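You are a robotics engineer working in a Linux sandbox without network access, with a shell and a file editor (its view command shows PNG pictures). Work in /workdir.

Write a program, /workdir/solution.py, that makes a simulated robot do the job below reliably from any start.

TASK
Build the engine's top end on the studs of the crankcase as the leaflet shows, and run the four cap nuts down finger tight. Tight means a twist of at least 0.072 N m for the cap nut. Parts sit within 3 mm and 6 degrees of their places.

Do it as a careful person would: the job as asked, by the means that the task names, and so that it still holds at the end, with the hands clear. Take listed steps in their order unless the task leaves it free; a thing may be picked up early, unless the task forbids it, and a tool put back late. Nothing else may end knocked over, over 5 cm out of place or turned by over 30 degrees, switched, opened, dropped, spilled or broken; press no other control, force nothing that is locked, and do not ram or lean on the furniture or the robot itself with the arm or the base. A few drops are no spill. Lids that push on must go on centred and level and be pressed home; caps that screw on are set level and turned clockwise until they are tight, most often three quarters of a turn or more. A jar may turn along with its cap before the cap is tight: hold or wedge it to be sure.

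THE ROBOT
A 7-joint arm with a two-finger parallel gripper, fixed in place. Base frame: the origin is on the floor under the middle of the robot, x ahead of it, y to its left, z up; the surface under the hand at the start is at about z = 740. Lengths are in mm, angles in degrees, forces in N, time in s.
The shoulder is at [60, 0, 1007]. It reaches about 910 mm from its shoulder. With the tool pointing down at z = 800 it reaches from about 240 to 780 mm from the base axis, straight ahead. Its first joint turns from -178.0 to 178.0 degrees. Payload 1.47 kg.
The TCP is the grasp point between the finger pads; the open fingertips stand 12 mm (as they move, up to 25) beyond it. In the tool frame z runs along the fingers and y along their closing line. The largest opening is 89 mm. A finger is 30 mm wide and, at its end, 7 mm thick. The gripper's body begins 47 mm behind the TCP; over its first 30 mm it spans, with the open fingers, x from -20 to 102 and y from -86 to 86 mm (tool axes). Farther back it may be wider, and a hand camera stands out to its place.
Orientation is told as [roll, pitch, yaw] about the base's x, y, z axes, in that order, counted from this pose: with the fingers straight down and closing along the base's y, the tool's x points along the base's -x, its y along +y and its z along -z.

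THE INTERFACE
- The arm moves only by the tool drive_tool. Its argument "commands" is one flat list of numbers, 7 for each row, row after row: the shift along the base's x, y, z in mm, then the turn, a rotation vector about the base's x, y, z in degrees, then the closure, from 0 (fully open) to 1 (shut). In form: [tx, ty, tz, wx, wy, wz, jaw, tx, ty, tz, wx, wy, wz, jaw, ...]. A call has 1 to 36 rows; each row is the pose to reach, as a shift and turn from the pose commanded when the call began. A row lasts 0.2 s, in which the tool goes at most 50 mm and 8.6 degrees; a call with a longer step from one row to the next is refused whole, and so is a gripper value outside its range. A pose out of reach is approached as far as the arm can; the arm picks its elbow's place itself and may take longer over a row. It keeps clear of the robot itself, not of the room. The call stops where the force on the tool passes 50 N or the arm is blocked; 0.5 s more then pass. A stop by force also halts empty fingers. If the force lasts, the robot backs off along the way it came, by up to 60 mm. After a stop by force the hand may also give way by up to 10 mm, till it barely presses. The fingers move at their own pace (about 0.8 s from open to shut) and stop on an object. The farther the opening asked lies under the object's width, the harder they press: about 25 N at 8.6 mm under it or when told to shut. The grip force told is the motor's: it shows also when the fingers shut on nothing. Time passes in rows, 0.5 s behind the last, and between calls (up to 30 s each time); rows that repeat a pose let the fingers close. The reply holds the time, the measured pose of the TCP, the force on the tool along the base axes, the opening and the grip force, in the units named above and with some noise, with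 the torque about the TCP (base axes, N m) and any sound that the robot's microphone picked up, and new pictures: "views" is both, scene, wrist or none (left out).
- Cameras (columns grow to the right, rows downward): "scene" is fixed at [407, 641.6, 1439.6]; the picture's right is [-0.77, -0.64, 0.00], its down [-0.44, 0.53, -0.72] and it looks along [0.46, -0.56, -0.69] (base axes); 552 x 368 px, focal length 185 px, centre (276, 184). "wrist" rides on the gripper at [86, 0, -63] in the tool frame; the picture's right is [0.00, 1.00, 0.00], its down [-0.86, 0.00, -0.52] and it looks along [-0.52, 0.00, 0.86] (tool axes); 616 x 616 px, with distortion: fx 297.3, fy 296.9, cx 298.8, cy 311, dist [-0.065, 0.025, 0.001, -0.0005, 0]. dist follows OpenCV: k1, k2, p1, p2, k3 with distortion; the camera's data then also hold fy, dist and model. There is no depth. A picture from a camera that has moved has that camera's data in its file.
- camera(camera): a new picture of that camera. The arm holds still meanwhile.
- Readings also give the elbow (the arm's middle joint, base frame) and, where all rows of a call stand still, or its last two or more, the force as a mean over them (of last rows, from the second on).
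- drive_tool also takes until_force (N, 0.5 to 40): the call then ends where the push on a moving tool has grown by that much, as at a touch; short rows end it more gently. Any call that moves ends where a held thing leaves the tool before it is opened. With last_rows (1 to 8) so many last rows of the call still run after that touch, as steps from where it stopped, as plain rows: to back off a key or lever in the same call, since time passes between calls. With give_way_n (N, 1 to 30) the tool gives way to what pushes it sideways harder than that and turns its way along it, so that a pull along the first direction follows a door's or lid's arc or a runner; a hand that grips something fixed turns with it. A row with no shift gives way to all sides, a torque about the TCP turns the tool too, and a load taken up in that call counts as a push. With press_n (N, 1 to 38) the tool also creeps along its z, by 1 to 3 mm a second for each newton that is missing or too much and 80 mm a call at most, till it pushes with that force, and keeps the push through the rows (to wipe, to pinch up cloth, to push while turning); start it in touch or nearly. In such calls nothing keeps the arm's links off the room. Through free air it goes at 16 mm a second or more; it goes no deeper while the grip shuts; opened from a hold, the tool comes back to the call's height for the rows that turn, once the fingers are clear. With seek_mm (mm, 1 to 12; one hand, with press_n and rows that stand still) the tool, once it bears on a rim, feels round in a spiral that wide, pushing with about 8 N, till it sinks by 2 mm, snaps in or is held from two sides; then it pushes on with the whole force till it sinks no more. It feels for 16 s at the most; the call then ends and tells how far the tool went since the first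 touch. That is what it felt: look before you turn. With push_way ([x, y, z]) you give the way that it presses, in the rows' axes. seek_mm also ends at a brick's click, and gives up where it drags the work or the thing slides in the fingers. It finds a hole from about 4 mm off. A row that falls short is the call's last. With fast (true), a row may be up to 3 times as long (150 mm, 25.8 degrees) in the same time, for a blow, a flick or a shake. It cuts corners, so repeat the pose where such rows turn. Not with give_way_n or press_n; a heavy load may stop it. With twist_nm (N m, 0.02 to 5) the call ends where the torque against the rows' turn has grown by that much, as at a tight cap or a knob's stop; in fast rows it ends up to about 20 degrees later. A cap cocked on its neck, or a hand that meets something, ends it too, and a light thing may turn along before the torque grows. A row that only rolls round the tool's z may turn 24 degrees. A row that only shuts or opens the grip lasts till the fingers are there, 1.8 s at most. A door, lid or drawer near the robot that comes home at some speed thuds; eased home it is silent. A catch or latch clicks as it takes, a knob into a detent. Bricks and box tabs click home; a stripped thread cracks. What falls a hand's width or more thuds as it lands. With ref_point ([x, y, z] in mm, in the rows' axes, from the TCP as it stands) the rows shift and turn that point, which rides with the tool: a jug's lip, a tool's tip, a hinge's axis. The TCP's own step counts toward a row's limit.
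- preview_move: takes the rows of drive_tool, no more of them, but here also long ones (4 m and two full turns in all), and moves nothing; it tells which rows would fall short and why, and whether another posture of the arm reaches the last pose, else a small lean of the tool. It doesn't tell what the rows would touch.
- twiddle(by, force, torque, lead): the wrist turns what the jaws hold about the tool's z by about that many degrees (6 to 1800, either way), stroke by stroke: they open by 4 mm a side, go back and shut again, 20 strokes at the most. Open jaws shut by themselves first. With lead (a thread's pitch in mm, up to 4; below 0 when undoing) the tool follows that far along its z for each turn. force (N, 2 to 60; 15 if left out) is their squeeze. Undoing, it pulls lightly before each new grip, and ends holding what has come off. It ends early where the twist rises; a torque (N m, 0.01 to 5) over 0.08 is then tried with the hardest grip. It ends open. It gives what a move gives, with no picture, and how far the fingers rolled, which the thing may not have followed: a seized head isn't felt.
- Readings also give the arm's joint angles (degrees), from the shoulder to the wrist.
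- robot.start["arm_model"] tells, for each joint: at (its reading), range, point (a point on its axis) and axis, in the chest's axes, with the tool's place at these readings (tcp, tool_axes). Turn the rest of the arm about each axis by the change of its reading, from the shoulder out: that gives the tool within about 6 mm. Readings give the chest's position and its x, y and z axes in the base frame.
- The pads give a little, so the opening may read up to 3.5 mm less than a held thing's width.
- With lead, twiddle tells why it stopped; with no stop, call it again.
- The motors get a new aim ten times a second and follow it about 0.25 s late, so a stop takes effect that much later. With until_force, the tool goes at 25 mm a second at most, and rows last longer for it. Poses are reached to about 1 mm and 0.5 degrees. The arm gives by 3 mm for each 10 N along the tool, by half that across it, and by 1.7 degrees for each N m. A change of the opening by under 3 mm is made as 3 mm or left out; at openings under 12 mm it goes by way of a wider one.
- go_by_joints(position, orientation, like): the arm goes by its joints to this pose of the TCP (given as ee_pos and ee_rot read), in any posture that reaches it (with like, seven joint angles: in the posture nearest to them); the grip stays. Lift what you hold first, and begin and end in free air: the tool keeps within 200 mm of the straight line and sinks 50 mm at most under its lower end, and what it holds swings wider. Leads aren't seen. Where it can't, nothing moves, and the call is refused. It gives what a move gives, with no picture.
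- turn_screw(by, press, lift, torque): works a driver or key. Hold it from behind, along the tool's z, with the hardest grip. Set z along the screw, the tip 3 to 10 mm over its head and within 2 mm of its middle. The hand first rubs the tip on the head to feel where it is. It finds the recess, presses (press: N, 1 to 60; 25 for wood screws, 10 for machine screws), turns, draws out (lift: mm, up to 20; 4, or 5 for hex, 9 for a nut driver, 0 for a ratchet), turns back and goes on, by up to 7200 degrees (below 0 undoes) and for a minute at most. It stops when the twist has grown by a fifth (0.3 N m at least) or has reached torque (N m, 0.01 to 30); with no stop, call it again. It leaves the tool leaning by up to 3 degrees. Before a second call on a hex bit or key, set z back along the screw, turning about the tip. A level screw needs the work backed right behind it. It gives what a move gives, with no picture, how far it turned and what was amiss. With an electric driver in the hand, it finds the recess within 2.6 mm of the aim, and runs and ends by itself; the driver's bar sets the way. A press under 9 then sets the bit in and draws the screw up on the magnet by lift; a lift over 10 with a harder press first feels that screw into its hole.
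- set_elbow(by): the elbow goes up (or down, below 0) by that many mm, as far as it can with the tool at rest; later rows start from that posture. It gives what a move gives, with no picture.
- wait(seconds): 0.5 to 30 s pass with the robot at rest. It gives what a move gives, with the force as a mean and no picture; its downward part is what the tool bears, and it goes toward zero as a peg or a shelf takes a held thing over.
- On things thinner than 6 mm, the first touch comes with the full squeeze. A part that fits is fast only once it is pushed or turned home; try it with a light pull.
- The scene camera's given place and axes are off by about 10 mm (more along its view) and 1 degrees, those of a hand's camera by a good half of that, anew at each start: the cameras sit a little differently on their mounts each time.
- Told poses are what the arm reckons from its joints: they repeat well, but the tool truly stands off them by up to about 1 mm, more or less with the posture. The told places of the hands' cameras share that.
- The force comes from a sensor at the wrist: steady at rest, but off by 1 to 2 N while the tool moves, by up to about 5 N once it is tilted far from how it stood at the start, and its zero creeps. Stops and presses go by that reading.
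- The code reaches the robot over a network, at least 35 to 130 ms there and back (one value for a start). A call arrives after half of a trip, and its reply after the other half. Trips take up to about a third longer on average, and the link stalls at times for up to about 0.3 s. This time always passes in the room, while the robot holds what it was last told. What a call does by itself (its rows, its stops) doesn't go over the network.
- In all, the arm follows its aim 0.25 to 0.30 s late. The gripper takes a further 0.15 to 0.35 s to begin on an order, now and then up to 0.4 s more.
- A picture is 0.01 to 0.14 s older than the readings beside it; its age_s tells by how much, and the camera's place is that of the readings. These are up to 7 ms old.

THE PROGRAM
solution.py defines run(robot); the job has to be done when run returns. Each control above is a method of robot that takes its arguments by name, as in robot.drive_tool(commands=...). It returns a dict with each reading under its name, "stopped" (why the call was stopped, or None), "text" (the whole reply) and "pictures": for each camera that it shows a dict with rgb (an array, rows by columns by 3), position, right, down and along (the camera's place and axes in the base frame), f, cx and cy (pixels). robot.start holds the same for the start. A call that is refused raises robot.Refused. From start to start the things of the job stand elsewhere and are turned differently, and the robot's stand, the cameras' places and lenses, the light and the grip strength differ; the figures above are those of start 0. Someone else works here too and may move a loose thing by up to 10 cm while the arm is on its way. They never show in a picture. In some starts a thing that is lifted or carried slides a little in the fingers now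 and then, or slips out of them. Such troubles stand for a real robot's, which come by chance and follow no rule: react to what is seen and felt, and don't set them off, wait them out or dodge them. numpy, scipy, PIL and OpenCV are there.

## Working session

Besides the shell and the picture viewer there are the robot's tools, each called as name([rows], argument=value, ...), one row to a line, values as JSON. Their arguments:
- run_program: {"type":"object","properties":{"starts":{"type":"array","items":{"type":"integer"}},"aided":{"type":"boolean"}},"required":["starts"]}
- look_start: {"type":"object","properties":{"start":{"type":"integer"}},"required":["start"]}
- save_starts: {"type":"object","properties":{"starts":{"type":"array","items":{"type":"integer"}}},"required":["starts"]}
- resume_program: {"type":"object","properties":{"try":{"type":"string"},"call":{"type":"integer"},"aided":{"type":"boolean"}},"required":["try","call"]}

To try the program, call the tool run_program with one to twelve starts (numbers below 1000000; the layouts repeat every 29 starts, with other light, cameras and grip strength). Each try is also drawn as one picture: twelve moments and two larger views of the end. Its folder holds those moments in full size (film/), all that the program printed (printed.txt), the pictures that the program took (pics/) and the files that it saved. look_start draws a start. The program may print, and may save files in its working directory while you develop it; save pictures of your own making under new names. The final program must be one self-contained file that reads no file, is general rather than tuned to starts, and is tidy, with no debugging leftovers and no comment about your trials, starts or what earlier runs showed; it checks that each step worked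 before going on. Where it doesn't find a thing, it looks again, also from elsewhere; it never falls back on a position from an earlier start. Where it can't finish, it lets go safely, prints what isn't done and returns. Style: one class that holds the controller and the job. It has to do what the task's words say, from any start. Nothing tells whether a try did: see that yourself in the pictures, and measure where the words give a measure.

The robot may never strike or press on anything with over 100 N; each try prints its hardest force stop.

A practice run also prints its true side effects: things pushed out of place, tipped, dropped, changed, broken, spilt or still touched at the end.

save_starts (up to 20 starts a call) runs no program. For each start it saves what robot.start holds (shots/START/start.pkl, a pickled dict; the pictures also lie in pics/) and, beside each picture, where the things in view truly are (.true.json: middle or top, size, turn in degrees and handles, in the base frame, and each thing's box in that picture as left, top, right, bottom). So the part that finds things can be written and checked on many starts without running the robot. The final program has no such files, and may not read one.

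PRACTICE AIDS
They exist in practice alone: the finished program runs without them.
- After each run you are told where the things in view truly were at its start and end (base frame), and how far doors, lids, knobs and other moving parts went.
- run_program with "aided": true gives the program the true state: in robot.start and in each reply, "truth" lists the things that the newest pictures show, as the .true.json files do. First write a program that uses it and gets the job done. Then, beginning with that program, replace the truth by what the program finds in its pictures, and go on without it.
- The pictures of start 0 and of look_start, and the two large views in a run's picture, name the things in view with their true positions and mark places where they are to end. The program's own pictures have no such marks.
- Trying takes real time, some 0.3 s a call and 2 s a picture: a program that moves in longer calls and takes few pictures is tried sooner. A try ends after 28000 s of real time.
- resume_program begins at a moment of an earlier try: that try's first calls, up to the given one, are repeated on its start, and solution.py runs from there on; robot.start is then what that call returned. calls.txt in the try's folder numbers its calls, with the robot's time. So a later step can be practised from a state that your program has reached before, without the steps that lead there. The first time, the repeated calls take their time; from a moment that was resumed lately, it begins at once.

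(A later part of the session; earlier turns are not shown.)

```bash
cd /workdir && cat src/50_finding.py src/55_travel.py
```

```text
    # ------------------------------------------------------------------ finding things

    def showing(self, views, point, relief, most=4):
        """The views that show a point best."""
        good = [view for view in views if self.rectify(view, point[None])[1][0]
                and self.in_sight(relief, view.eye[:3, 3], point + 8 * UP)]
        return sorted(good, key=lambda view: np.linalg.norm(view.eye[:3, 3] - point))[:most]

    def zone_grid(self, zone, level, step):
        return self.lattice(shifted(zone.frame, level * UP), *zone.half, step)

    def blend_views(self, views, grid, relief, layer, measure=lambda image: image):
        """The mean of a measure of the views' layer over a grid; the steeper a view, the more it counts."""
        total, count, coarse = 0, 1e-3, grid[::4, ::4]
        for view in views:
            image, seen = self.rectify(view, grid, layer)
            eye = view.eye[:3, 3]
            weight = unit(eye - coarse)[..., 2] ** 6 * (0.02 + self.in_sight(relief, eye, coarse))
            weight = cv2.resize(weight, seen.shape[::-1]) * cv2.erode(seen.astype(np.uint8), disc(3))
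            total, count = total + weight * measure(image), count + weight
        return total / count

    def spot_flat(self, views, zone, relief, part):
        """Looks for the lines of a part's top face among the edges seen at that height."""
        def directions(image):
            doubled = np.sum((cv2.Sobel(image, -1, 1, 0) + 1j * cv2.Sobel(image, -1, 0, 1)) ** 2, -1)
            return doubled / (np.abs(doubled) + 8)

        grid = self.zone_grid(zone, part.height + (RACK.height if part.tint else 0), 2)
        field = self.blend_views(views, grid, relief, "soft", directions)
        field = cv2.GaussianBlur(field.real, (0, 0), 0.7) + 1j * cv2.GaussianBlur(field.imag, (0, 0), 0.7)
        size = [fft.next_fast_len(length + 80) for length in field.shape]
        spectrum = fft.fft2(field.astype(np.complex64), size)
        points, tangents = part.lines[:, 0] + 1j * part.lines[:, 1], part.lines[:, 3] + 1j * part.lines[:, 4]
        best, yaws = np.zeros(field.shape), np.zeros(field.shape)
        for yaw in np.arange(0, 360, 240 / np.abs(points).max()):
            turn = np.exp(1j * np.radians(yaw))
            pattern, cells = np.zeros(size, np.complex64), np.round(points * turn / 2)
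            np.add.at(pattern, (cells.imag.astype(int), cells.real.astype(int)), -(tangents * turn) ** 2 / len(points))
            score = fft.ifft2(spectrum * fft.fft2(pattern).conj()).real[:len(field), :field.shape[1]]
            yaws[score > best] = yaw
            best = np.maximum(best, score)
        return [(best[top], pose(grid[top], zone.frame[:3, :3]) @ flat(0, 0, 0, yaws[top]))
                for top in peaks(best, 8, 0.08)[:5]]

    def spot_nuts(self, views, zone, relief):
        """Looks for small patches of brass."""
        guesses = []
        for level in (7, 19):
            grid = self.zone_grid(zone, level, 2)
            brass = self.blend_views(views, grid, relief, "brass")
            score = cv2.GaussianBlur(brass, (0, 0), 1.5) - 2 * cv2.GaussianBlur(brass, (0, 0), 7)
            guesses += [(score[top], pose(grid[top] - 7 * UP)) for top in peaks(score, 5, 0.1)]
        return guesses

    def spot_dowels(self, views, zone, relief):
        """Looks for a bright rim round a dark bore, a dowel's height over whatever can bear it."""
        def rims(light):
            around = np.sort([np.roll(light, step, (0, 1)) for step in np.int32(ring(0, 0, 4.2)[::2, :2].round())], 0)
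            return np.clip(around[1] - cv2.blur(light, (3, 3)), 0, 0.6)

        guesses = []
        for level in (0, 8, 12.5):
            grid = self.zone_grid(zone, level + DOWEL.height, 1)
            bears = np.abs(self.lookup(relief, grid) - self.bench - level) < 3
            score = self.blend_views(views, grid, relief, "light", rims) * cv2.dilate(bears.astype(np.uint8), disc(2))
            guesses += [(score[top], pose(grid[top] - DOWEL.height * UP)) for top in peaks(score, 6, 0.06)]
        return guesses

    def spot_camshaft(self, views, zone, relief):
        """Looks for its four bright bands and its black sprocket."""
        spots = [[(x, y, 0) for x in CAMSHAFT.profile[:, 0].reshape(-1, 2).mean(1)] for y in (-5, 0, 5)]
        guesses = []
        for level in (23, 33):
            grid = self.zone_grid(zone, level, 1.5)
            light = cv2.blur(self.blend_views(views, grid, relief, "light"), (2, 2))
            best, yaws = np.zeros(light.shape), np.zeros(light.shape)
            for yaw in range(0, 360, 6):
                steps = np.int32(np.round(carry(flat(0, 0, 0, yaw), spots) / 1.5))
                score = self.banding(np.mean([[np.roll(light, -step[1::-1], (0, 1)) for step in row]
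                                              for row in steps], 0))
                yaws[score > best] = yaw
                best = np.maximum(best, score)
            best *= self.lookup(relief, grid) < self.bench + 20
            guesses += [(best[top], pose(grid[top] - 8 * UP, zone.frame[:3, :3] @ spin((0, 0, yaws[top])) @ ON_ITS_SIDE))
                        for top in peaks(best, 8, 0.05)]
        return guesses

    @staticmethod
    def banding(levels):
        """How much the camshaft's bands stand out, from the light on each of its nine sections."""
        bands, gaps = levels[2::2], levels[1::2]
        steps = np.minimum(bands - gaps, np.concatenate([bands[:-1] - gaps[1:], bands[-1:] - gaps[-1:]]))
        return np.minimum(0.5 * (bands.min(0) - levels[0]), steps.min(0) + steps.mean(0))

    def contrast(self, views, part, frame):
        """How clearly a dowel's bore or the camshaft's bands show."""
        def light(view, points):
            return self.rectify(view, carry(frame, points), "light")[0]

        results = []
        for view in views:
            eye = carry(inverse(frame), view.eye[:3, 3])
            if part is DOWEL:
                rim, bore = (light(view, ring(0, 0, radius, DOWEL.height * (eye[2] > 0))[:, :3]) for radius in (4.2, 1))
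                results.append(0.5 * (np.percentile(rim, 25) - bore.mean()))
            else:
                z, radius = part.profile.reshape(-1, 2, 2).mean(1).T
                levels = np.array([light(view, np.c_[np.outer(radius, bearing(heading(eye) + turn)[:2]), z])
                                   for turn in range(-50, 51, 20)])
                results.append(self.banding(np.r_[np.sort(levels[:, 0])[1], levels[:, 1:].mean(0)]))
        return np.percentile(results, 70)

    def tint_of(self, views, frame):
        """The colour of a gasket's two long sides."""
        spots = carry(frame, [(x, y, 0) for x in range(-14, 15, 4) for y in (-33, 33)])
        samples = [tint[seen] for tint, seen in (self.rectify(view, spots, "tint") for view in views)]
        return np.median(np.vstack(samples + [np.zeros((1, 2))]), 0)

    def weigh(self, views, part, guess, relief):
        """A thing fitted near a guess; its score tells how well the pictures bear it out."""
        if part is NUT:
            return self.weigh_nut(views, guess, relief)
        if part is DOWEL:
            frame, score = self.fit_part(views, part, guess, (2, 2, 0.7, 2, 2, 2), (3, 2, 2))
        else:
            slack = (3, 3, 4, 8, 8, 4) if part is CAMSHAFT else (3, 3, 1.5, 1, 1, 4)
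            frame, score = self.fit_part(views, part, guess, slack)
        if part.tint and np.linalg.norm(self.tint_of(views, frame) - part.tint) > 0.25:
            score = 0.0
        if part.profile is not None:
            score *= np.clip(self.contrast(views, part, frame) / 0.25, 0, 1)
        return Record(part=part, pose=frame, score=score, relaid=0)

    def weigh_nut(self, views, guess, relief):
        """Tries the ways a nut can stand or lie round the guess's middle against the brass in the pictures."""
        middle = carry(guess, (0, 0, 7))
        overlap = self.brass_overlap(views, middle)
        supports = self.lookup(relief, middle + ring(0, 0, 4)[:, :3])

        def placed(tilt, values):
            rotation = spin((0, 0, 8 * values[3])) @ spin((0, tilt, 0))
            return pose(middle + values[:3] - 7 * rotation[:, 2], rotation)

        def tried(tilt, values, steps):
            def rate(trial):
                foot = middle[2] + trial[2] - (9.5 if tilt == 180 else 7)
                return overlap(placed(tilt, trial)) - 0.012 * np.abs(foot - supports).min()

            return *climb(rate, values, np.eye(4)[:4 if tilt == NUT_LYING else 3], steps), tilt

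        centred = tried(0, np.zeros(4), (3, 1.5))[1]
        lying = max((tried(NUT_LYING, centred + (0, 0, 0, yaw / 8), (1,)) for yaw in range(0, 360, 45)), key=first)[1]
        score, values, tilt = max((tried(tilt, values, (1, 0.5, 0.5, 0.25))
                                   for tilt, values in ((0, centred), (180, centred), (NUT_LYING, lying))), key=first)
        return Record(part=NUT, pose=placed(tilt, values), score=score, relaid=0)

    def brass_overlap(self, views, middle):
        """A function that tells how well a nut at a pose covers the brass that is seen round a point."""
        cloud = NUT.solids[0][0]
        pieces = [cloud[cloud[:, 2] < 2], cloud[np.hypot(cloud[:, 0], cloud[:, 1]) < 7]]
        patches = []
        for view in views:
            centre = self.project(view, middle)
            step = view.lens[0, 0] / carry(inverse(view.eye), middle)[2] / 2
            pixels = centre + step * np.moveaxis(np.mgrid[-36:37, -36:37][::-1], 0, -1)
            patches.append((view, centre, step, self.sample(view.brass, pixels),
                            self.sample(view.clear, pixels, cv2.INTER_NEAREST)))

        def overlap(frame):
            shared, either = 0, 1e-6
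            for view, centre, step, brass, seen in patches:
                shape = np.zeros(brass.shape, np.uint8)
                for piece in pieces:
                    pixels = (self.project(view, carry(frame, piece)) - centre) / step + 36
                    cv2.fillConvexPoly(shape, cv2.convexHull(np.int32(16 * pixels + 0.5)), 255, cv2.LINE_AA, 4)
                shared += np.sum(seen * np.minimum(shape / 255, brass))
                either += np.sum(seen * np.maximum(shape / 255, brass))
            return shared / either

        return overlap

    def find_fitted(self, views, part, seat):
        """The score and pose of a part that is on its seat or has stuck over it."""
        entry = self.entry_height(part, seat)
        if part is NUT:
            nut = self.weigh_nut(views, seat, np.full_like(self.ground, seat[2, 3]))
            return nut.score, nut.pose
        if part is DOWEL:
            frames = [shifted(seat, lift * UP) for lift in np.arange(-2, entry)]
            return max(((self.rim_glint(views, frame), frame) for frame in frames), key=first)
        lifts = (0, 6, 12) if part is CAMSHAFT else np.arange(0, entry, 7)
        fits = [self.fit_part(views, part, shifted(seat, lift * UP), (2, 2, 4, 5, 5, 3)) for lift in lifts]
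        return max(((share, frame) for frame, share in fits), key=first)

    def rim_glint(self, views, frame):
        """How clearly the bright rim of a dowel shows round a stud."""
        results = []
        for view in views:
            side = heading(carry(inverse(frame), view.eye[:3, 3]))
            arc = np.array([bearing(side + turn) for turn in range(-100, 101, 20)])
            rim, wall, stud = (self.rectify(view, carry(frame, radius * arc + (DOWEL.height + z) * UP), "light")[0]
                               for radius, z in ((4.3, -1), (5, -4.5), (3, 2.5)))
            results.append(5 * np.clip(rim - np.maximum(wall, stud), -0.1, 0.3).mean())
        return np.mean(results)

    def detect(self, views, part, zone, count=1, anew=None):
        """Up to `count` things of a kind in a zone, besides the known ones; one of those may be sought anew."""
        relief, found = self.relief([anew]), []
        if part.profile is None:
            guesses = self.spot_flat(views, zone, relief, part)
        else:
            spot = self.spot_nuts if part is NUT else self.spot_dowels if part is DOWEL else self.spot_camshaft
            guesses = spot(views, zone, relief)
        for promise, guess in sorted(guesses, key=first, reverse=True)[:14]:
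            near = self.showing(views, self.middle(part, guess), relief)
            if len(near) > 1:
                thing = self.weigh(near, part, guess, relief)
                doubts = sum(np.linalg.norm(place - self.middle(part, thing.pose)) < 10 for place in self.vacant)
                found.append((thing.score + promise / 2 - 0.3 * doubts, thing))
        chosen = []
        for _, thing in sorted(found, key=first, reverse=True):
            others = [self.middle(part, other.pose) for other in chosen + self.things
                      if other.part is part and other is not anew]
            apart = all(np.linalg.norm((self.middle(part, thing.pose) - other)[:2]) > 11 for other in others)
            if apart and thing.score > part.least:
                chosen.append(thing)
        return chosen[:count]

    @staticmethod
    def middle(part, frame):
        return carry(frame, (0, 0, 0 if part.profile is None else part.profile[[0, -1], 0].mean()))

    # ------------------------------------------------------------------ getting about

    def ascent(self, tool, joints, height, spare=0.7):
        """Steps from a pose up toward a height over the bench, drawn sideways only as far as the reach demands."""
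        way = [Record(tool=tool, joints=joints, drawn=False)]
        outward = unit((tool[:3, 3] - self.shoulder) * (1, 1, 0))
        while (last := way[-1]).tool[2, 3] < self.bench + height:
            for pull in (0, -6, -12, 8, -20, -30, 20):
                tool = shifted(last.tool, 25 * UP + pull * outward)
                if (joints := self.posture(tool, last.joints, spare)) is not None:
                    way.append(Record(tool=tool, joints=joints, drawn=last.drawn or pull != 0))
                    break
            else:
                break
        return way

    def crossing(self, start, end):
        """Steps from one posture to another, with all joints turning evenly."""
        errors = [step.tool @ inverse(self.forward(step.joints)[0]) for step in (start, end)]

        def step_at(part):
            joints = start.joints + part * (end.joints - start.joints)
            return Record(tool=blend(*errors, part) @ self.forward(joints)[0], joints=joints)

        probes = [step_at(part).tool for part in np.linspace(0, 1, 9)]
        count = int(8 * np.max([np.divide(gap(a, b), (30, 7)) for a, b in zip(probes, probes[1:])])) + 1
        return [step_at(part) for part in np.linspace(0, 1, count + 1)]

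    def skyline(self):
        """The chart to travel by: a part may have been put anywhere since it was last seen."""
        return [np.maximum(layer, self.bench + TALLEST) for layer in self.chart()]

    def clears(self, skyline, tool, joints, least=15):
        load = carry(self.held.grip, bulk(self.held.thing.part)) if self.held else None
        return self.leeway(skyline, tool, self.width, 3, joints, load) >= least

    def route(self, goal):
        """The legs of the lowest clear way to a pose: up, across and down."""
        skyline = self.skyline()
        ways = [self.ascent(self.aim, self.joints, CEILING, -1), self.ascent(goal, self.solve(goal), CEILING)]
        for height in np.arange(max(self.aim[2, 3], goal[2, 3]), max(way[-1].tool[2, 3] for way in ways) + 25, 25):
            up, down = (way[:1 + sum(step.tool[2, 3] < height - 1 for step in way)] for way in ways)
            across = self.crossing(up[-1], down[-1])
            if all(self.clears(skyline, step.tool, step.joints) for step in across):
                return up, across, down[::-1]
        raise Mishap("there is no clear way for the arm")

    def travel(self, goal):
        for _ in range(3):
            up, across, down = self.route(goal)
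            if all(self.follow([step.tool for step in leg[1:]]) for leg in (up, across)):
                self.raise_elbow(down[0].joints)
                if self.follow([step.tool for step in down[1:]]):
                    return
            if self.reply["stopped"]:
                raise Mishap(f"the arm was stopped on its way: {self.reply['stopped']}")
        raise Mishap("the arm fell short of its way")

    def raise_elbow(self, joints):
        """Brings the arm back to the planned posture, if its elbow has strayed on the way."""
        if np.linalg.norm(self.forward(joints)[1][3] - self.forward(self.joints)[1][3]) > 30:
            skyline = self.skyline()
            way = self.crossing(Record(tool=self.aim, joints=self.joints), Record(tool=self.aim, joints=joints))
            if all(self.clears(skyline, step.tool, step.joints, 0) for step in way):
                self.swing(self.aim, joints)

    def rise(self):
        """Goes up till the hand and its load are clear of everything."""
        skyline, path = self.skyline(), []
        for step in self.ascent(self.aim, self.joints, CEILING, -1):
            path.append(step.tool)
            if self.clears(skyline, step.tool, step.joints):
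                break
        return len(path) < 2 or self.glide(path[1], 8) and self.follow(path[2:])

    def approach(self, goal):
        """Travels to the first clear place over a pose; returns the steps down from there."""
        skyline, path = self.skyline(), []
        for step in self.ascent(goal, self.solve(goal), CEILING):
            path.append(step.tool)
            if len(path) > 1 and self.clears(skyline, step.tool, step.joints):
                break
        self.travel(path[-1])
        return path[-2::-1]

    def lower_by_steps(self, path):
        """Goes down, feeling for anything in the way."""
        if not self.follow(path, until_force=7):
            raise Mishap("something is in the hand's way down")
        self.settle(self.aim)

    def close_in(self, goal):
        """The last, slow step down; returns how far the tool stayed off."""
        if self.glide(goal, 5, until_force=6):
            self.settle(goal)
        return gap(self.tool, goal)[0]
```

```bash
cd /workdir && cat src/57_looking.py src/60_grasps.py
```

```text
    # ------------------------------------------------------------------ looking about

    def look(self, point, distance=215.0, slant=28.0, side=None, unlike=()):
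        """A picture of a point: from about that far, that slant and that side, as reach and room allow."""
        skyline, relief, options = self.skyline(), self.relief(), []
        side = heading(self.aim[:3, 0]) if side is None else side
        for turn, tilt, farther in itertools.product(range(-180, 180, 30), range(-30, 51, 10), (0, 45, 100)):
            direction = np.sin(np.radians(tilt)) * bearing(side + turn) + np.cos(np.radians(tilt)) * UP
            cost = abs(abs(tilt) - slant) / 10 + abs(tilt - CAMERA_PITCH) / 40 + farther / 40 + abs(turn) / 100
            cost += 10 * any(angle_between(direction, view.eye[:3, 3] - point) < 35 for view in unlike)
            eye = point + (distance + farther) * direction
            options.append((cost + 6 * (not self.in_sight(relief, eye, point + 4 * UP)), eye, side + turn, tilt))
        for _, *stand in sorted(options, key=first):
            tool = self.camera_pose(*stand)
            if (joints := self.posture(tool)) is not None and self.clears(skyline, tool, joints):
                self.travel(tool)
                return self.snap()
        raise Mishap("there is no place to look from")

    def look_round(self, part, frame, count):
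        """Pairs of pictures of a part; each pair has one from a new side."""
        point = np.r_[self.middle(part, frame)[:2], carry(frame, bulk(part))[:, 2].max()]
        views = [self.look(point)]
        for _ in range(count):
            views.append(self.look(point, unlike=views))
            yield views[-2:]

    def find_stand(self):
        """Looks round for the red plate under the crankcase; its place becomes the middle of the work area."""
        self.overviews.append(self.snap())
        foot, ahead = self.shoulder * (1, 1, 0), heading(self.tool[:3, 3] - self.shoulder)
        for turns in ((-35, 0, 35), (75, -75), (-115, 115)):
            for turn in turns:
                goal = self.camera_pose(foot + 450 * bearing(ahead + turn) + (self.bench + 490) * UP, ahead + turn + 25, 8)
                self.swing(goal, self.solve(goal))
                self.overviews.append(self.snap())
            score, centre, yaw = self.spot_plate(self.overviews)
            if score > 200:
                yaw += 180 * (bearing(yaw + 90) @ (centre - foot) < 0)
                self.area = flat(*centre[:2], self.bench, yaw) @ pose((5, 0, 0))
                return
        raise Mishap("the crankcase is not in sight")

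    def spot_plate(self, views):
        """The score, middle and yaw of the best match for the plate's red border."""
        grid = self.lattice(flat(*self.shoulder[:2], self.bench + 8), 800, 800, 4)
        red, count = 0.0, 1e-3
        for view in views:
            tint, seen = self.rectify(view, grid, "tint")
            red, count = red + (seen & (tint[..., 0] > 0.8) & (tint[..., 1] < 0.35)), count + seen
        red, matches = np.minimum(1, 2 * red / count).astype(np.float32), []
        for yaw in range(0, 180, 3):
            local = np.abs(self.lattice(flat(0, 0, 0, -yaw), 140, 140, 4))
            outside = np.maximum(local[..., 0] - 93, local[..., 1] - 72)
            score = cv2.filter2D(red, -1, np.float32(np.abs(outside + 11) < 11) - (np.abs(outside - 15.5) < 9.5))
            matches.append((score.max(), grid.reshape(-1, 3)[score.argmax()], yaw))
        return max(matches, key=first)

    def scan(self):
        """Pictures of the whole work area, from other places each time."""
        shift, views = 45 * (self.scans > 0) * bearing(137 * self.scans), []
        for index, (x, y) in enumerate([(-255, -130), (-255, 130), (-85, 130), (-85, -130),
                                        (85, -130), (85, 130), (255, 130), (255, -130)]):
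            point = carry(self.area, shift + (x, y, 0))
            side = heading(point - self.shoulder) + 70 * (-1) ** (index + self.scans + 1)
            views.append(self.look(point, 385, 8, side))
        self.scans += 1
        return views

    def survey(self):
        """Finds the crankcase, trues the camera, and finds all the parts."""
        self.find_stand()
        beyond = np.arange(-AREA[1], AREA[1] + 1.0)[:, None] + np.zeros(2 * AREA[0] + 1) - 190
        self.ground = np.float32(self.bench + np.clip(beyond / np.tan(np.radians(LEAFLET_LEAN)), 0, LEAFLET_HEIGHT))
        case = Record(part=CRANKCASE, pose=shifted(self.area, DECK * UP))
        self.things, self.built = [case], [case]
        views = self.scan()
        middle = carry(case.pose, (0, 0, 100))
        close = [self.look(middle, side=heading(middle - self.shoulder) + turn) for turn in (-135, -45, 45, 135)]
        self.overviews += views + close
        if self.calibrate(self.overviews) < 200:
            raise Mishap("the pictures have too little in common to true the camera")
        case.pose, share = self.fit_part(close, CRANKCASE, case.pose, (6, 6, 1, 0.1, 0.1, 3), (12, 8, 5, 3, 2))
        if share < 0.4:
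            raise Mishap("the crankcase's deck is not made out")
        self.engine = flat(*case.pose[:2, 3], self.bench + DECK, heading(case.pose[:3, 0]))
        self.take_stock(views + close)
        return True

    def take_stock(self, views):
        """Forgets where the loose things were, and finds them in the pictures."""
        self.things = [thing for thing in self.things if self.on_engine(thing)]
        zone = Record(frame=self.area, half=(400, 320))
        for part in (BLOCK, RACK, *CASTINGS, *GASKETS, CAMSHAFT, NUT, DOWEL):
            count = (4 if part in (NUT, DOWEL) else 1) - sum(thing.part is part for thing in self.things)
            if count:
                self.things += self.detect(views, part, zone, count)
        self.chart_clutter(self.overviews + views)

    def on_engine(self, thing):
        return thing.pose[2, 3] > self.bench + DECK - 15

    def locate(self, thing):
        """Measures a thing from close by."""
        part, middle = thing.part, self.middle(thing.part, thing.pose)
        zone = Record(frame=flat(*middle[:2], self.bench), half=[np.abs(bulk(part)).max() + 25] * 2)
        for views in self.look_round(part, thing.pose, 2):
            if found := self.detect(views, part, zone, anew=thing):
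                thing.pose = found[0].pose
                return
        self.vacant.append(middle)
        raise Mishap(f"the {part.name} is not where it was seen")

    def confirm(self, thing):
        """A last look from between the fingers."""
        seen = self.weigh([self.snap()], thing.part, thing.pose, self.relief([thing]))
        moved = self.middle(thing.part, seen.pose) - self.middle(thing.part, thing.pose)
        if seen.score < 0.5 * thing.part.least or np.linalg.norm(moved[:2]) > 5:
            raise Mishap(f"the {thing.part.name} has been moved")

    def sits(self, thing, seat):
        """Measures a thing that was let go on the engine; True if it is on its seat."""
        part = thing.part
        for views in self.look_round(part, seat, 4):
            score, frame = self.find_fitted(views, part, seat)
            if score > part.least:
                off = self.middle(part, frame) - self.middle(part, seat)
                home = np.hypot(*off[:2]) < 3 and off[2] < 2.3 and angle_between(frame[:3, 2], seat[:3, 2]) < 4.5
                thing.pose = seat if home else frame
                return home
        self.things.remove(thing)
        raise Mishap(f"the {part.name} is not seen on the engine")

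    # ------------------------------------------------------------------ ways to take a thing

    @staticmethod
    def pinch(point, rotation, on_pad, opening, hold, cost, squeeze=0.0, roll=0.0, skew=0.0):
        """A grasp that puts a spot of the pads, given as (x, distance from the tips), at a point.

        A part that is taken with the hand rolled or skewed comes square to the pads as they shut.
        The hand may stay higher by `spare`, and the pads will still cover the point.
        """
        x, depth = on_pad
        askew = spin(skew * UP) @ rotation @ spin((roll, 0, 0))
        down = -askew[2]
        spare = min((depth - 1) / down[2], (13 - x * np.sign(down[0])) / (abs(down[0]) + 1e-6))
        spot = pose((-x, 0, depth + hold / 2 * abs(down[1]) - tip_reach(hold)))
        return Record(tool=pose(point, askew) @ spot, square=pose(point, rotation) @ spot, spare=max(spare, 0.0),
                      opening=opening, hold=hold, widths=(hold, min(hold + 9, FULL_OPEN)), squeeze=squeeze, cost=cost,
                      exact=not (roll or skew))

    def grasps(self, thing):
        """All the ways to take a thing, with what speaks against each as its cost."""
        if thing.part.profile is None:
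            return self.gasket_grasps(thing) if thing.part.tint else self.casting_grasps(thing)
        if thing.part is CAMSHAFT:
            return self.camshaft_grasps(thing)
        return self.standing_grasps(thing) if abs(thing.pose[2, 2]) > 0.7 else self.lying_grasps(thing)

    def gasket_grasps(self, thing):
        """Grasps across the whole gasket, or across the strip at its end; the pads' lower corners hold it."""
        frame, strip = thing.pose, 13 if thing.part is FIRE_GASKET else 10
        for side, lean in itertools.product((0, 180), (0, 20, 35, 39, -20, -35, -45, -52)):
            corner = carry(frame, bearing(side) * 27 * np.sign(lean) - 4.5 * UP if lean else (-5, 0, -4.5))
            on_pad, cost = (15 * np.sign(lean), 0), abs(lean) / 30
            yield self.pinch(corner, frame[:3, :3] @ attitude(side, lean), on_pad, 84, 74, cost, 71)
            if lean:
                yield self.pinch(carry(frame, (38.3 - strip / 2, 0, -5)), frame[:3, :3] @ attitude(side + 90, lean),
                                 on_pad, strip + 10, strip, cost + 3, strip - 4)

    def casting_grasps(self, thing):
        """Grasps of the cover's body, or of a side wall of the barrel or the head."""
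        part, frame = thing.part, thing.pose
        x, y, opening, hold = {BARREL: (0, 33, 37, 26), HEAD: (-6, 32.3, 38, 27), COVER: (-2, 0, 58, 44)}[part]
        leans = (0, 10, -10, 20, -20) + (30, -30, -40) * (part is COVER)
        for side, wall, lean, roll in itertools.product((0, 180), (1, -1), leans, (0, 8, 15) + (22,) * (part is COVER)):
            depth = 17 - 15 * np.sin(np.radians(abs(lean))) - hold / 2 * np.sin(np.radians(roll))
            key = np.clip(depth / 2, 3, 7)
            if y or roll or wall > 0:
                yield self.pinch(carry(frame, (x, wall * y, -key)), frame[:3, :3] @ attitude(side, lean),
                                 (lean / 6, max(depth - key, 2) + abs(lean) / 10), opening, hold,
                                 side / 360 + abs(lean) / 7 + roll / 2.5, roll=roll * wall * (1 if side else -1))

    def camshaft_grasps(self, thing):
        """Grasps end to end, by the lobes, or by the inner bearing."""
        axis = thing.pose[:3, 2]
        level = spin((0, 0, heading(axis))) @ spin((0, angle_between(axis, UP) - 90, 0))
        for side, lean in itertools.product((0, 180), (0, 15, -15, 30, -30, -45)):
            for x, roll in itertools.product((0, 8, -8), (0, 6, -6)):
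                yield self.pinch(carry(thing.pose, (0, 0, -1)), level @ attitude(side + 90, lean), (x, 3), FULL_OPEN, 80,
                                 abs(lean) / 10 + abs(x) / 6 + abs(roll) / 3, roll=roll)
            for (along, hold, cost), roll in itertools.product(((9, 21, 4), (-9, 26, 6)), range(-30, 31, 10)):
                for opening in (hold + 10, hold + 6):
                    yield self.pinch(carry(thing.pose, (0, 0, along)), level @ attitude(side, lean, roll), (0, 6), opening,
                                     hold, cost + side / 360 + abs(lean) / 10 + abs(roll) / 7 + (hold + 10 - opening) / 3)

    def standing_grasps(self, thing):
        """Grasps of a dowel or nut that stands on either end."""
        part, upright = thing.part, thing.pose[2, 2] > 0
        foot = carry(thing.pose, (0, 0, 0 if upright else part.height))
        key, reach, hold = (11.5, 8, 10) if part is DOWEL else (7.5, 4, 13) if upright else (14, 5, 15.5)
        for side, lean, x, roll, play in itertools.product(range(0, 360, 15), (0, 12, -12, 24, -24, 30, -30, 36, -40, -50, -60),
                                                           (0, 6, -6, 11, -11), (0, 12, -12, 24, -24), (13, 7)):
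            if x * lean > -150 and (play < 10 or not roll):
                yield self.pinch(foot + key * UP, attitude(side, lean), (x, reach * np.cos(np.radians(lean))),
                                 hold + play + abs(roll) / 6, hold,
                                 abs(lean) / 20 + abs(x) / 15 + abs(roll) / 5 + (13 - play) / 4, roll=roll)

    def lying_grasps(self, thing):
        """Grasps of a dowel or nut on its side: across its axis, or end to end."""
        part, radius = thing.part, thing.part.profile[0, 1]
        middle, axis = self.middle(part, thing.pose), heading(thing.pose[:3, 2])
        cloud = carry(thing.pose, bulk(part))
        for turn, skew in itertools.product((0, 180, 90, 270), (0, 15, -15, 30, -30, 45, -45)):
            hold = part.height if turn % 180 else 2 * radius
            point = middle if turn % 180 or part is DOWEL else carry(thing.pose, (0, 0, 2))
            closing = bearing(axis + turn + skew + 90)
            spread = (cloud - point) @ closing
            point = point + closing * (spread.min() + spread.max()) / 2
            for lean, x, roll, play in itertools.product((0, 15, -15, 25, -25, 35, -35, -45, -55), (0, 6, -6, 11, -11),
                                                         (0, 10, -10), (12, 6)):
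                if x * lean > -150 and (play < 10 or not roll):
                    yield self.pinch(point, attitude(axis + turn, lean), (x, min(4.0, radius - 1.5)), np.ptp(spread) + play,
                                     hold, abs(lean) / 40 + abs(x) / 15 + abs(roll) / 4 + abs(skew) / 10 + (12 - play) / 4
                                     + turn % 180 / 90, roll=roll, skew=skew)

    # ------------------------------------------------------------------ choosing a grasp

    def play(self, chart, tool, widths, level):
        """The hand's leeway while its fingers go from one opening to another."""
        return min(self.leeway(chart, tool, width, level) for width in widths)

    def room(self, chart, tool, widths):
        """The highest level of margins that the hand keeps at a pose that is free."""
        return next((level - 1 for level in (1, 2, 3) if self.play(chart, tool, widths, level) < 0), 3)

    def reachable(self, chart, tool, width, load=None):
        """Whether the arm can come straight down to a pose, and get there from above the studs."""
        joints = self.posture(tool)
        if joints is None or self.leeway(chart, tool, width, 0, joints) < 0:
            return False
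        way = self.ascent(tool, joints, CRUISE)
        return len(way) > 1 and not way[1].drawn and way[-1].tool[2, 3] >= self.bench + CRUISE and all(
            self.leeway(chart, step.tool, width, 1, step.joints, load) >= 0 for step in way if step.drawn)

    def fit_in(self, chart, thing, grasp):
        """Raises a grasp clear of what is under it, and adds to its cost; False if there is no room for it."""
        widths = grasp.opening, grasp.hold
        lift = max(0.0, 0.5 - self.play(chart, grasp.tool, widths, 0))
        if lift > grasp.spare + 0.5:
            return False
        grasp.tool = shifted(grasp.tool, lift * UP)
        grasp.grip = inverse(shifted(grasp.square, lift * UP)) @ thing.pose
        if thing.part is DOWEL and grasp.grip[2, 2] > 0:
            grasp.grip = grasp.grip @ pose(DOWEL.height * UP, TOOL_DOWN)
        grasp.cost += 3 * lift / (grasp.spare + 1) + (3.0, 1.2, 0.4, 0.0)[self.room(chart, grasp.tool, widths)]
        grasp.cost += 4 * sum(np.all(np.less(gap(grasp.tool, tool), (12, 25))) for tool in self.failed)
        return True

    def choose(self, thing, seat, without=()):
        """The best grasp, or None. Its plan leads onto the seat or, if that is better, to a free place on the bench."""
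        part, chart, sites = thing.part, self.chart([thing, *without]), self.sites(thing)
        queue = sorted((grasp.cost, rank, grasp, False) for rank, grasp in enumerate(self.grasps(thing)))
        plans, best, tried = {}, None, 0
        while queue and not (best and (queue[0][0] >= best.cost or tried > 40)):
            _, rank, grasp, fitted = heapq.heappop(queue)
            if not fitted:
                if self.fit_in(chart, thing, grasp):
                    heapq.heappush(queue, (grasp.cost, rank, grasp, True))
                continue
            if self.posture(grasp.tool) is None:
                continue
            direct = grasp.exact or part not in (DOWEL, NUT)
            key = (direct, *np.round(grasp.grip[:3, 2:] * (30, 0.7)).flat) if part in (DOWEL, NUT) else rank
            if key not in plans:
                plans[key] = self.plan(chart, thing, seat if direct else None, sites, grasp.grip, grasp.widths)
                tried += best is not None
            if plan := plans[key]:
                grasp.cost, grasp.seats = grasp.cost + plan.cost, plan.seats
                if (not best or grasp.cost < best.cost) and self.reachable(chart, grasp.tool, grasp.opening,
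                                                                           carry(grasp.grip, bulk(part))):
                    best = grasp
        return best

    def plan(self, chart, thing, seat, sites, grip, widths):
        """What is best done with a thing in this grip, or None; each setting down makes the next one dearer."""
        seating = None if seat is None else self.seating(chart, thing.part, seat, grip, widths)
        detour = 7 * (1 + thing.relaid)
        if seating and seating.cost < detour:
            return seating
        parking = self.parking(chart, thing.part, sites, grip, widths)
        if parking:
            parking.cost += detour
        return min(filter(None, (seating, parking)), key=lambda plan: plan.cost, default=None)

    def seating(self, chart, part, seat, grip, widths):
        """The best way to bring a held part down onto its seat: the part's pose there, and how far it must fall."""
        entry, least, best = self.entry_height(part, seat), DOWEL_FALL * (part is DOWEL), None
        if part is NUT and (angle_between(grip[:3, 2], -UP) > 4 or np.hypot(*grip[:2, 3]) > 2.5):
            return None
        for turn in range(0, 360, 15) if part in (DOWEL, NUT) else (0,):
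            target = seat @ flat(0, 0, 0, turn)
            above = shifted(target, entry * UP) @ inverse(grip)
            falls = [max(least, entry - self.play(chart, above, widths, level)) for level in (0, 1)]
            cost = (falls[0] - least) / (4 if part.tint else 12) + min(falls[1] - falls[0], 20) / 30
            if falls[0] > entry - 6 or best and cost >= best.cost:
                continue
            low = shifted(target, falls[0] * UP) @ inverse(grip)
            joints = self.posture(shifted(above, HOVER * UP))
            if joints is not None and (lower := self.posture(low, joints)) is not None:
                cost += abs(joints[6]) / 200
                if (not best or cost < best.cost) and self.leeway(chart, low, widths[1], 0, lower) > -0.1:
                    best = Record(seats=True, target=target, fall=falls[0], entry=entry, cost=cost)
        return best

    def entry_height(self, part, seat):
        """How far over its seat a part is when it meets the studs' tips."""
        return self.engine[2, 3] + STUD_TIP - carry(seat, bulk(part))[:, 2].min()

    def sites(self, thing):
        """A few free, level places to set a thing down; for a gasket, the free places on the rack."""
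        part, relief = thing.part, self.relief([thing])
        if part.tint:
            places = [rack.pose @ flat(0, y, part.height, yaw) @ pose((12.4, 0, 0))
                      for rack in self.things if rack.part is RACK for y in (-112, 0, 112) for yaw in (0, 180)]
            return [place for place in places if gap(place, thing.pose)[0] > 50
                    and self.lookup(relief, carry(place, bulk(part))).max() < place[2, 3] - part.height + 0.3]
        grid = self.lattice(self.area, *AREA, 4)
        heights = cv2.dilate(relief, disc(2))[::4, ::4] - self.bench
        radius = (np.linalg.norm(bulk(part)[:, :2], axis=1).max() if part.profile is None else part.height) / 4
        level = heights - cv2.erode(heights, disc(0.6 * radius + 4)) < 1
        free = cv2.dilate(heights, disc(radius + 5)) < heights + 1
        inside = cv2.erode(self.bench_top[::4, ::4], disc(radius + 6)) > 0
        reach = np.linalg.norm((grid - self.shoulder)[..., :2], axis=-1)
        room = cv2.distanceTransform(np.uint8(heights < 30), cv2.DIST_L2, 5) * 4
        merit = 10 + np.minimum(room, 130) / 40 - np.maximum(np.abs(reach - 480) - 80, 0) / 40
        merit += np.minimum(cv2.distanceTransform(np.uint8(level & free), cv2.DIST_L2, 5), 5) / 5
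        merit -= np.linalg.norm(grid - thing.pose[:3, 3], axis=-1) / 400
        merit *= level & free & inside & (heights < 14) & (np.abs(reach - 490) < 190)
        return [pose(grid[top] + heights[top] * UP) for top in peaks(merit, 15, 1)[:4]]

    def parking(self, chart, part, sites, grip, widths):
        """The best way to set a held part down: the tool's pose, and the part's pose once it has come to rest."""
        axis, options = TOOL_DOWN @ grip[:3, 2], []
        hinge = unit(np.cross(axis, UP) + (0, 1e-6, 0))
        for rank, site in enumerate(sites):
            if part.tint:
                options.append((np.linalg.norm(site[:3, 3] - self.shoulder) / 200 - 2, site @ inverse(grip)))
                continue
            for (tilt, cost), side in itertools.product(RESTS.get(part, {0: 0}).items(), range(0, 360, 45)):
                tool = pose(rotation=spin(side * UP) @ spin(hinge * (angle_between(axis, UP) - tilt)) @ TOOL_DOWN)
                cloud = carry(tool @ grip, bulk(part))
                tool = shifted(tool, site[:3, 3] - np.r_[cloud[:, :2].mean(0), cloud[:, 2].min()])
                options.append((cost + rank / 3, tool))
        ranked = []
        for cost, tool in options:
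            drop = max(0.3, -self.play(chart, tool, widths, 1))
            if drop < (20 if part in (DOWEL, NUT) else 5):
                ranked.append((cost + drop / 8, shifted(tool, drop * UP), drop))
        for cost, tool, drop in sorted(ranked, key=first):
            if self.reachable(chart, tool, widths[1], carry(grip, bulk(part))):
                return Record(seats=False, tool=tool, rest=shifted(tool @ grip, -drop * UP), cost=cost)
        return None
```

```bash
cd /workdir && cat src/70_handling.py src/80_job.py; cat dev/log.py
```

```text
    # ------------------------------------------------------------------ handling

    def take(self, thing, grasp):
        name = thing.part.name
        self.set_width(grasp.opening)
        path = self.approach(grasp.tool)
        self.failed.append(grasp.tool)
        self.lower_by_steps(path[:-1])
        if not self.on_engine(thing):
            self.confirm(thing)
        if self.close_in(grasp.tool) > 2.5:
            raise Mishap(f"something is in the fingers' way to the {name}")
        self.set_width(grasp.squeeze)
        least = max(grasp.hold - 5, grasp.squeeze + 1.2)
        if not least < self.width < grasp.hold + 7:
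            self.set_width(grasp.opening)
            raise Mishap(f"the fingers did not get the {name}")
        self.things.remove(thing)
        self.held = Record(thing=thing, grip=grasp.grip, least=least, widths=grasp.widths)
        if not self.rise():
            self.let_go(self.tool @ grasp.grip)
            raise Mishap(f"the {name} does not come free")
        self.failed.pop()

    def let_go(self, frame):
        """Opens the fingers and leaves the thing, which is taken to be at that pose."""
        held, self.held = self.held, None
        self.set_width(held.widths[1])
        held.thing.pose = frame
        self.things.append(held.thing)
        self.rise()

    def inspect(self):
        """Measures how the held thing sits in the fingers; of a slim one, too little shows."""
        held, part = self.held, self.held.thing.part
        if part.profile is not None and self.width < 40:
            return
        view, fits = self.snap(), []
        for start in [np.zeros(3)] + [6 * bearing(angle)[[0, 2, 1]] for angle in range(0, 360, 60)]:
            frame, share = self.fit_part([view], part, self.tool @ shifted(held.grip, start), (3, 1, 3, 3, 5, 4),
                                         (10, 6, 4, 2, 2), self.tool)
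            fits.append((share - 0.06 * start.any(), inverse(self.tool) @ frame))
        share, grip = max(fits, key=first)
        if share > 0.45 and (part in CASTINGS or gap(grip, held.grip)[0] > 2.5):
            held.grip = grip

    def put_down(self):
        """Sets the held thing down at a free place."""
        held, thing = self.held, self.held.thing
        plan = self.parking(self.chart(), thing.part, self.sites(thing), held.grip, held.widths)
        if plan is None:
            raise Mishap(f"there is no place to set the {thing.part.name} down")
        self.lower_by_steps(self.approach(plan.tool)[:-1])
        if self.close_in(plan.tool) > 12:
            raise Mishap(f"the place for the {thing.part.name} is not free")
        thing.relaid += 1
        self.let_go(plan.rest)

    def put_on(self, seat):
        """Brings the held part down the studs; False if it sits in the fingers so that this can't be done."""
        held = self.held
        part, chart = held.thing.part, self.chart()
        for measured in (False, True):
            plan = self.seating(chart, part, seat, held.grip, held.widths)
            if plan is None:
                return False
            goal = plan.target @ inverse(held.grip)
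            self.travel(shifted(goal, (plan.entry + HOVER) * UP))
            if not measured:
                self.inspect()
        self.settle(shifted(goal, (plan.entry + 8) * UP), 10)
        if part is NUT:
            self.start_nut(shifted(goal, plan.entry * UP))
            self.run_down(seat)
        else:
            self.lower(goal[2, 3] + plan.fall)
            if self.tool[2, 3] > goal[2, 3] + max(plan.fall + 10, plan.entry - 20):
                raise Mishap(f"the {part.name} does not go onto the studs")
        self.let_go(seat)
        return True

    def lower(self, height):
        """Takes the tool down to a height; where the held part bears on a rim, feels for the way in."""
        for _ in range(3):
            if self.glide(shifted(self.aim, (height - self.aim[2, 3]) * UP), 5, until_force=5):
                break
            if self.tool[2, 3] > height + 2:
                self.feel()
            if self.tool[2, 3] < height + 2:
                break

    def feel(self):
        self.pause(3, press_n=9, seek_mm=3, push_way=[0, 0, -1])
        self.aim = self.tool
        self.check_hold()

    def start_nut(self, entry):
        """Sets the held nut on its stud's tip."""
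        self.glide(shifted(entry, -3.5 * UP), 1, until_force=4)
        if self.tool[2, 3] > entry[2, 3] - 1.2:
            self.feel()
        off = self.tool[:3, 3] - entry[:3, 3]
        if off[2] > -1.2 or np.hypot(*off[:2]) > 2.5:
            raise Mishap("the cap nut does not find its stud")

    def turn_nut(self, by):
        """Turns the nut between the fingers; returns why that stopped, if it did."""
        axis = self.aim
        stopped = self.call("twiddle", by=by, force=15, torque=NUT_TWIST * (1 if by > 0 else 2),
                            lead=np.sign(by).item())["stopped"]
        self.aim, self.jaw = self.tool, 1 - self.width / FULL_OPEN if self.width > 17 else 1.0
        if not stopped:
            self.settle(shifted(axis, (self.tool[2, 3] - axis[2, 3]) * UP), 5)
        return stopped

    def run_down(self, seat):
        """Turns the nut until it is tight. One that binds high up is undone, and one that doesn't take is lifted off."""
        start = self.tool[2, 3]
        for _ in range(7):
            stopped = self.turn_nut(720)
            if self.tool[2, 3] < start - NUT_TRAVEL - 3 or stopped and self.tool[2, 3] > start - NUT_TRAVEL / 2:
                break
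            if stopped and self.tight(stopped):
                return
        self.turn_nut(-min(1800, 360 * (start - self.tool[2, 3] + 1)))
        self.set_width(0)
        self.check_hold()
        raise Mishap("the cap nut does not run down")

    @staticmethod
    def tight(stopped):
        twist = re.search(r"([\d.]+) N m", stopped)
        return "torque asked for" in stopped or bool(twist) and float(twist[1]) > 0.8 * NUT_TWIST

    # ------------------------------------------------------------------ the job

    def loose(self):
        return [thing for thing in self.things if thing not in self.built and thing.part not in (BLOCK, RACK)]

    def select(self, part, seat):
        """The thing of a kind that is easiest to bring to a seat; first of all one that is on the engine."""
        things = [thing for thing in self.loose() if thing.part is part]
        if not things:
            raise Mishap(f"no {part.name} is in sight")

        def trouble(thing):
            grasp = self.choose(thing, seat)
            return not self.on_engine(thing), grasp.cost - 3 * thing.relaid if grasp else np.inf

        return min(things, key=trouble) if len(things) > 1 else things[0]

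    def riders(self, thing):
        """The loose things that lie on a gasket."""
        def rides(other):
            cloud = carry(inverse(thing.pose) @ other.pose, bulk(other.part))
            over = (np.abs(cloud[:, 0] + 12.4) < 53) & (np.abs(cloud[:, 1]) < 39)
            return other.part.profile is not None and over.any() and cloud[:, 2].mean() > -1

        return [other for other in self.loose() if thing.part.tint and rides(other)]

    def hindrance(self, thing, seat):
        """The loose thing that keeps the hand from another."""
        near = sorted((other for other in self.loose() if other is not thing and gap(thing.pose, other.pose)[0] < 200),
                      key=lambda other: gap(thing.pose, other.pose)[0])
        for count, other in enumerate(near, 1):
            if self.choose(thing, seat, near[:count]):
                return other
        raise Mishap(f"the {thing.part.name} can't be got at")

    def advance(self, part, seat):
        """Moves one thing: a part onto its seat, or what must be moved first. True once the part sits."""
        thing = self.select(part, seat)
        if not self.on_engine(thing):
            self.locate(thing)
        riders = self.riders(thing)
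        grasp = None if riders else self.choose(thing, seat)
        if grasp is None:
            thing = riders[0] if riders else self.hindrance(thing, seat)
            self.locate(thing)
            if (grasp := self.choose(thing, None)) is None:
                raise Mishap(f"the {thing.part.name} is in the way and can't be got at")
        self.take(thing, grasp)
        if not (grasp.seats and self.put_on(seat)):
            self.put_down()
            return False
        if not self.sits(thing, seat):
            print(f"the {part.name} has stuck over its seat; trying again")
            return False
        self.built.append(thing)
        return True

    def free_hand(self):
        self.rise()
        if self.held:
            self.put_down()

    def recover(self):
        """Gets the hand free and empty, and looks everything over again."""
        try:
            self.free_hand()
        finally:
            self.take_stock(self.scan())

    def persist(self, step, remedy, tries):
        """Repeats a step until it returns True, with the remedy after each mishap."""
        upset = None
        for _ in range(tries):
            try:
                if upset:
                    remedy()
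                upset = None
                if step():
                    return
            except Mishap as mishap:
                upset = mishap
                print(f"{mishap}; trying again")
        raise Mishap(str(upset or "the part does not come to sit"))

    def install(self, part, seat):
        self.persist(lambda: self.advance(part, seat), self.recover, 14)

    def work(self):
        try:
            self.persist(self.survey, lambda: None, 3)
            for part, seat in STACK:
                self.install(part, self.engine @ seat)
            print("The top end is built and its four cap nuts are tight.")
        except Mishap as mishap:
            left = ", ".join(part.name for part, _ in STACK[max(len(self.built) - 1, 0):])
            print(f"Stopped: {mishap}. Not fitted: {left}.")
            if self.engine is not None:
                with contextlib.suppress(Mishap):
                    self.free_hand()


def run(robot):
    TopEndBuilder(robot).work()


import pickle, time, traceback, json, os, sys
LOG=open("log.txt","w")
_print=print
np.set_printoptions(precision=1,suppress=True,linewidth=200)
def print(*a): _print(*a,file=LOG,flush=True)
class Spy:
    def __init__(s,robot): s.r=robot; s.start=robot.start; s.Refused=robot.Refused; s.n=0; s.calls=open('moves.txt','w')
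    def __getattr__(s,name):
        f=getattr(s.r,name)
        def g(**k):
            s.n+=1; r=f(**k); o={a:b for a,b in k.items() if a!='commands'}
            _print(s.n,name,len(k.get('commands',[]))//7,o,'t',r.get('t'),r.get('ee_pos'),r.get('ee_rot'),'F',r.get('mean force',r.get('wrist_force')),'w',r.get('gripper_width'),r.get('gripper_force'),'q',r.get('joint angles'),file=s.calls,flush=True)
            snd=[(a,b) for a,b in r.items() if 'sound' in a and b]
            if r.get('stopped') or snd or 'seek_mm' in k or name=='twiddle':
                extra={a:b for a,b in r.items() if a not in ('t','ee_pos','ee_rot','wrist_force','ft_torque','gripper_width','gripper_force','joint angles','elbow','text','pictures','truth','stopped','mean force') and not a.startswith('chest')}
                print('      #%d %s z%.1f F%s w%.1f'%(s.n,name[:5],r['ee_pos'][2],r['wrist_force'],r['gripper_width']),str(r.get('stopped'))[:150],extra or '')
                _print(r['text'],file=s.calls,flush=True)
            return r
        return g
TRUE={BASE_GASKET:('base gasket',12.4),FIRE_GASKET:('fire ring gasket',12.4),COVER_GASKET:('cover gasket',12.4),BARREL:('new cylinder barrel',7.9),HEAD:('new cylinder head',7.9),COVER:('finned cam cover',12.4),DOWEL:('hollow dowel',0),NUT:('cap nut',0),CAMSHAFT:('new camshaft',0),BLOCK:('dowel block',0),RACK:('gasket rest',0)}
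class Dev(TopEndBuilder):
    tag=''
    def __init__(s,robot):
        s.meta=[]; s.truth=[]
        super().__init__(Spy(robot))
    def say(s,*a): print('%4.0f'%s.reply['t'],*a)
    def snap(s):
        v=super().snap(); s.truth=s.reply.get('truth') or []; v.n=s.robot.n
        s.meta.append(dict(n=s.robot.n,tag=s.tag,told=v.told,tool=v.tool,width=v.width,lens=v.lens,dist=v.dist,truth=s.truth,joints=s.joints,
             held=s.held and (s.held.thing.part.name,s.held.grip),things=[(t.part.name,t.pose,t in s.built) for t in s.things],info=getattr(s,'info',None)))
        s.dump(); return v
    def dump(s):
        pickle.dump(dict(meta=s.meta,mount=s.mount,told_axes=s.told_axes,area=s.area,engine=s.engine,start={k:v for k,v in s.robot.start.items() if k!='pictures'}),open('meta.pk','wb'))
    def err(s,part,F):
        if part not in TRUE: return ''
        name,off=TRUE[part]; c=s.middle(part,F) if part.profile is not None else carry(F,(-off,0,-part.height/2))
        T=[t for t in s.truth if t['name']==name]
        if not T: return ''
        t=min(T,key=lambda t:np.linalg.norm(c-t['centre']))
        return 'true-est %s tilt %s/%.0f'%(s.engine[:3,:3].T@(t['centre']-c),t.get('tilt'),angle_between(F[:3,2],UP))+(' yaw %.1f'%wrap(t['yaw']-heading(F[:3,0] if part.profile is None else F[:3,2])) if part not in(DOWEL,NUT) else '')
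    def where(s,t): return '%s %s r%.0f'%(t.part.name,np.round(carry(inverse(s.area),t.pose[:3,3])).astype(int).tolist(),np.linalg.norm((t.pose[:3,3]-s.shoulder)[:2]))
    def survey(s):
        s.tag='survey'; super().survey(); s.say('engine',s.engine[:3,3],round(heading(s.engine[:3,0]),2))
    def calibrate(s,V):
        n=super().calibrate(V); s.say('cal',n); return n
    def take_stock(s,V):
        super().take_stock(V); s.say('stock',' '.join('%s%.2f'%(t.part.name[0]+t.part.name[-1],t.score) for t in s.things if t not in s.built))
        pickle.dump((s.ground,s.bench_top),open('ground.pk','wb'))
    def scan(s):
        s.tag='scan'; return super().scan()
    def locate(s,t):
        s.tag='locate'; s.info=(t.part.name,t.pose); old=t.pose; super().locate(t); s.say('  locate',s.where(t),'moved %.1f'%gap(old,t.pose)[0],s.err(t.part,t.pose))
    def take(s,t,g):
        s.tag='confirm'; s.info=(t.part.name,t.pose)
        s.say('  take',t.part.name,'lean %.0f roll %.0f open %.0f cost %.1f'%(-np.degrees(np.arcsin(g.tool[2,0])),np.degrees(np.arcsin(g.tool[2,1])),g.opening,g.cost),'seat' if g.seats else 'PARK')
        super().take(t,g); s.say('  held w%.1f'%s.width,'q',s.joints.round())
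    def inspect(s):
        s.tag='inspect'; g=s.held.grip; p=s.held.thing.part; super().inspect(); h=s.held.grip
        s.say('  inspect',h[:3,3]-g[:3,3],turn_of(h@inverse(g)),s.err(p,s.tool@h),'q',s.joints.round())
    def lower(s,h):
        super().lower(h); s.say('  lowered to %+.1f'%(s.tool[2,3]-h),s.force)
    def put_down(s):
        t=s.held.thing; super().put_down(); s.say('  parked',s.where(t))
    def sits(s,t,seat):
        s.tag='sits'; s.info=(t.part.name,seat); r=super().sits(t,seat); s.say('  sits',r,s.err(t.part,seat)); return r
    def install(s,p,seat):
        s.say('==',p.name,'#%d'%s.robot.n); super().install(p,seat)
def run(robot):
    t0=time.time()
    try: Dev(robot).work()
    except Exception: print(traceback.format_exc())
    print('real',round(time.time()-t0),'cpu',round(time.process_time()))
```

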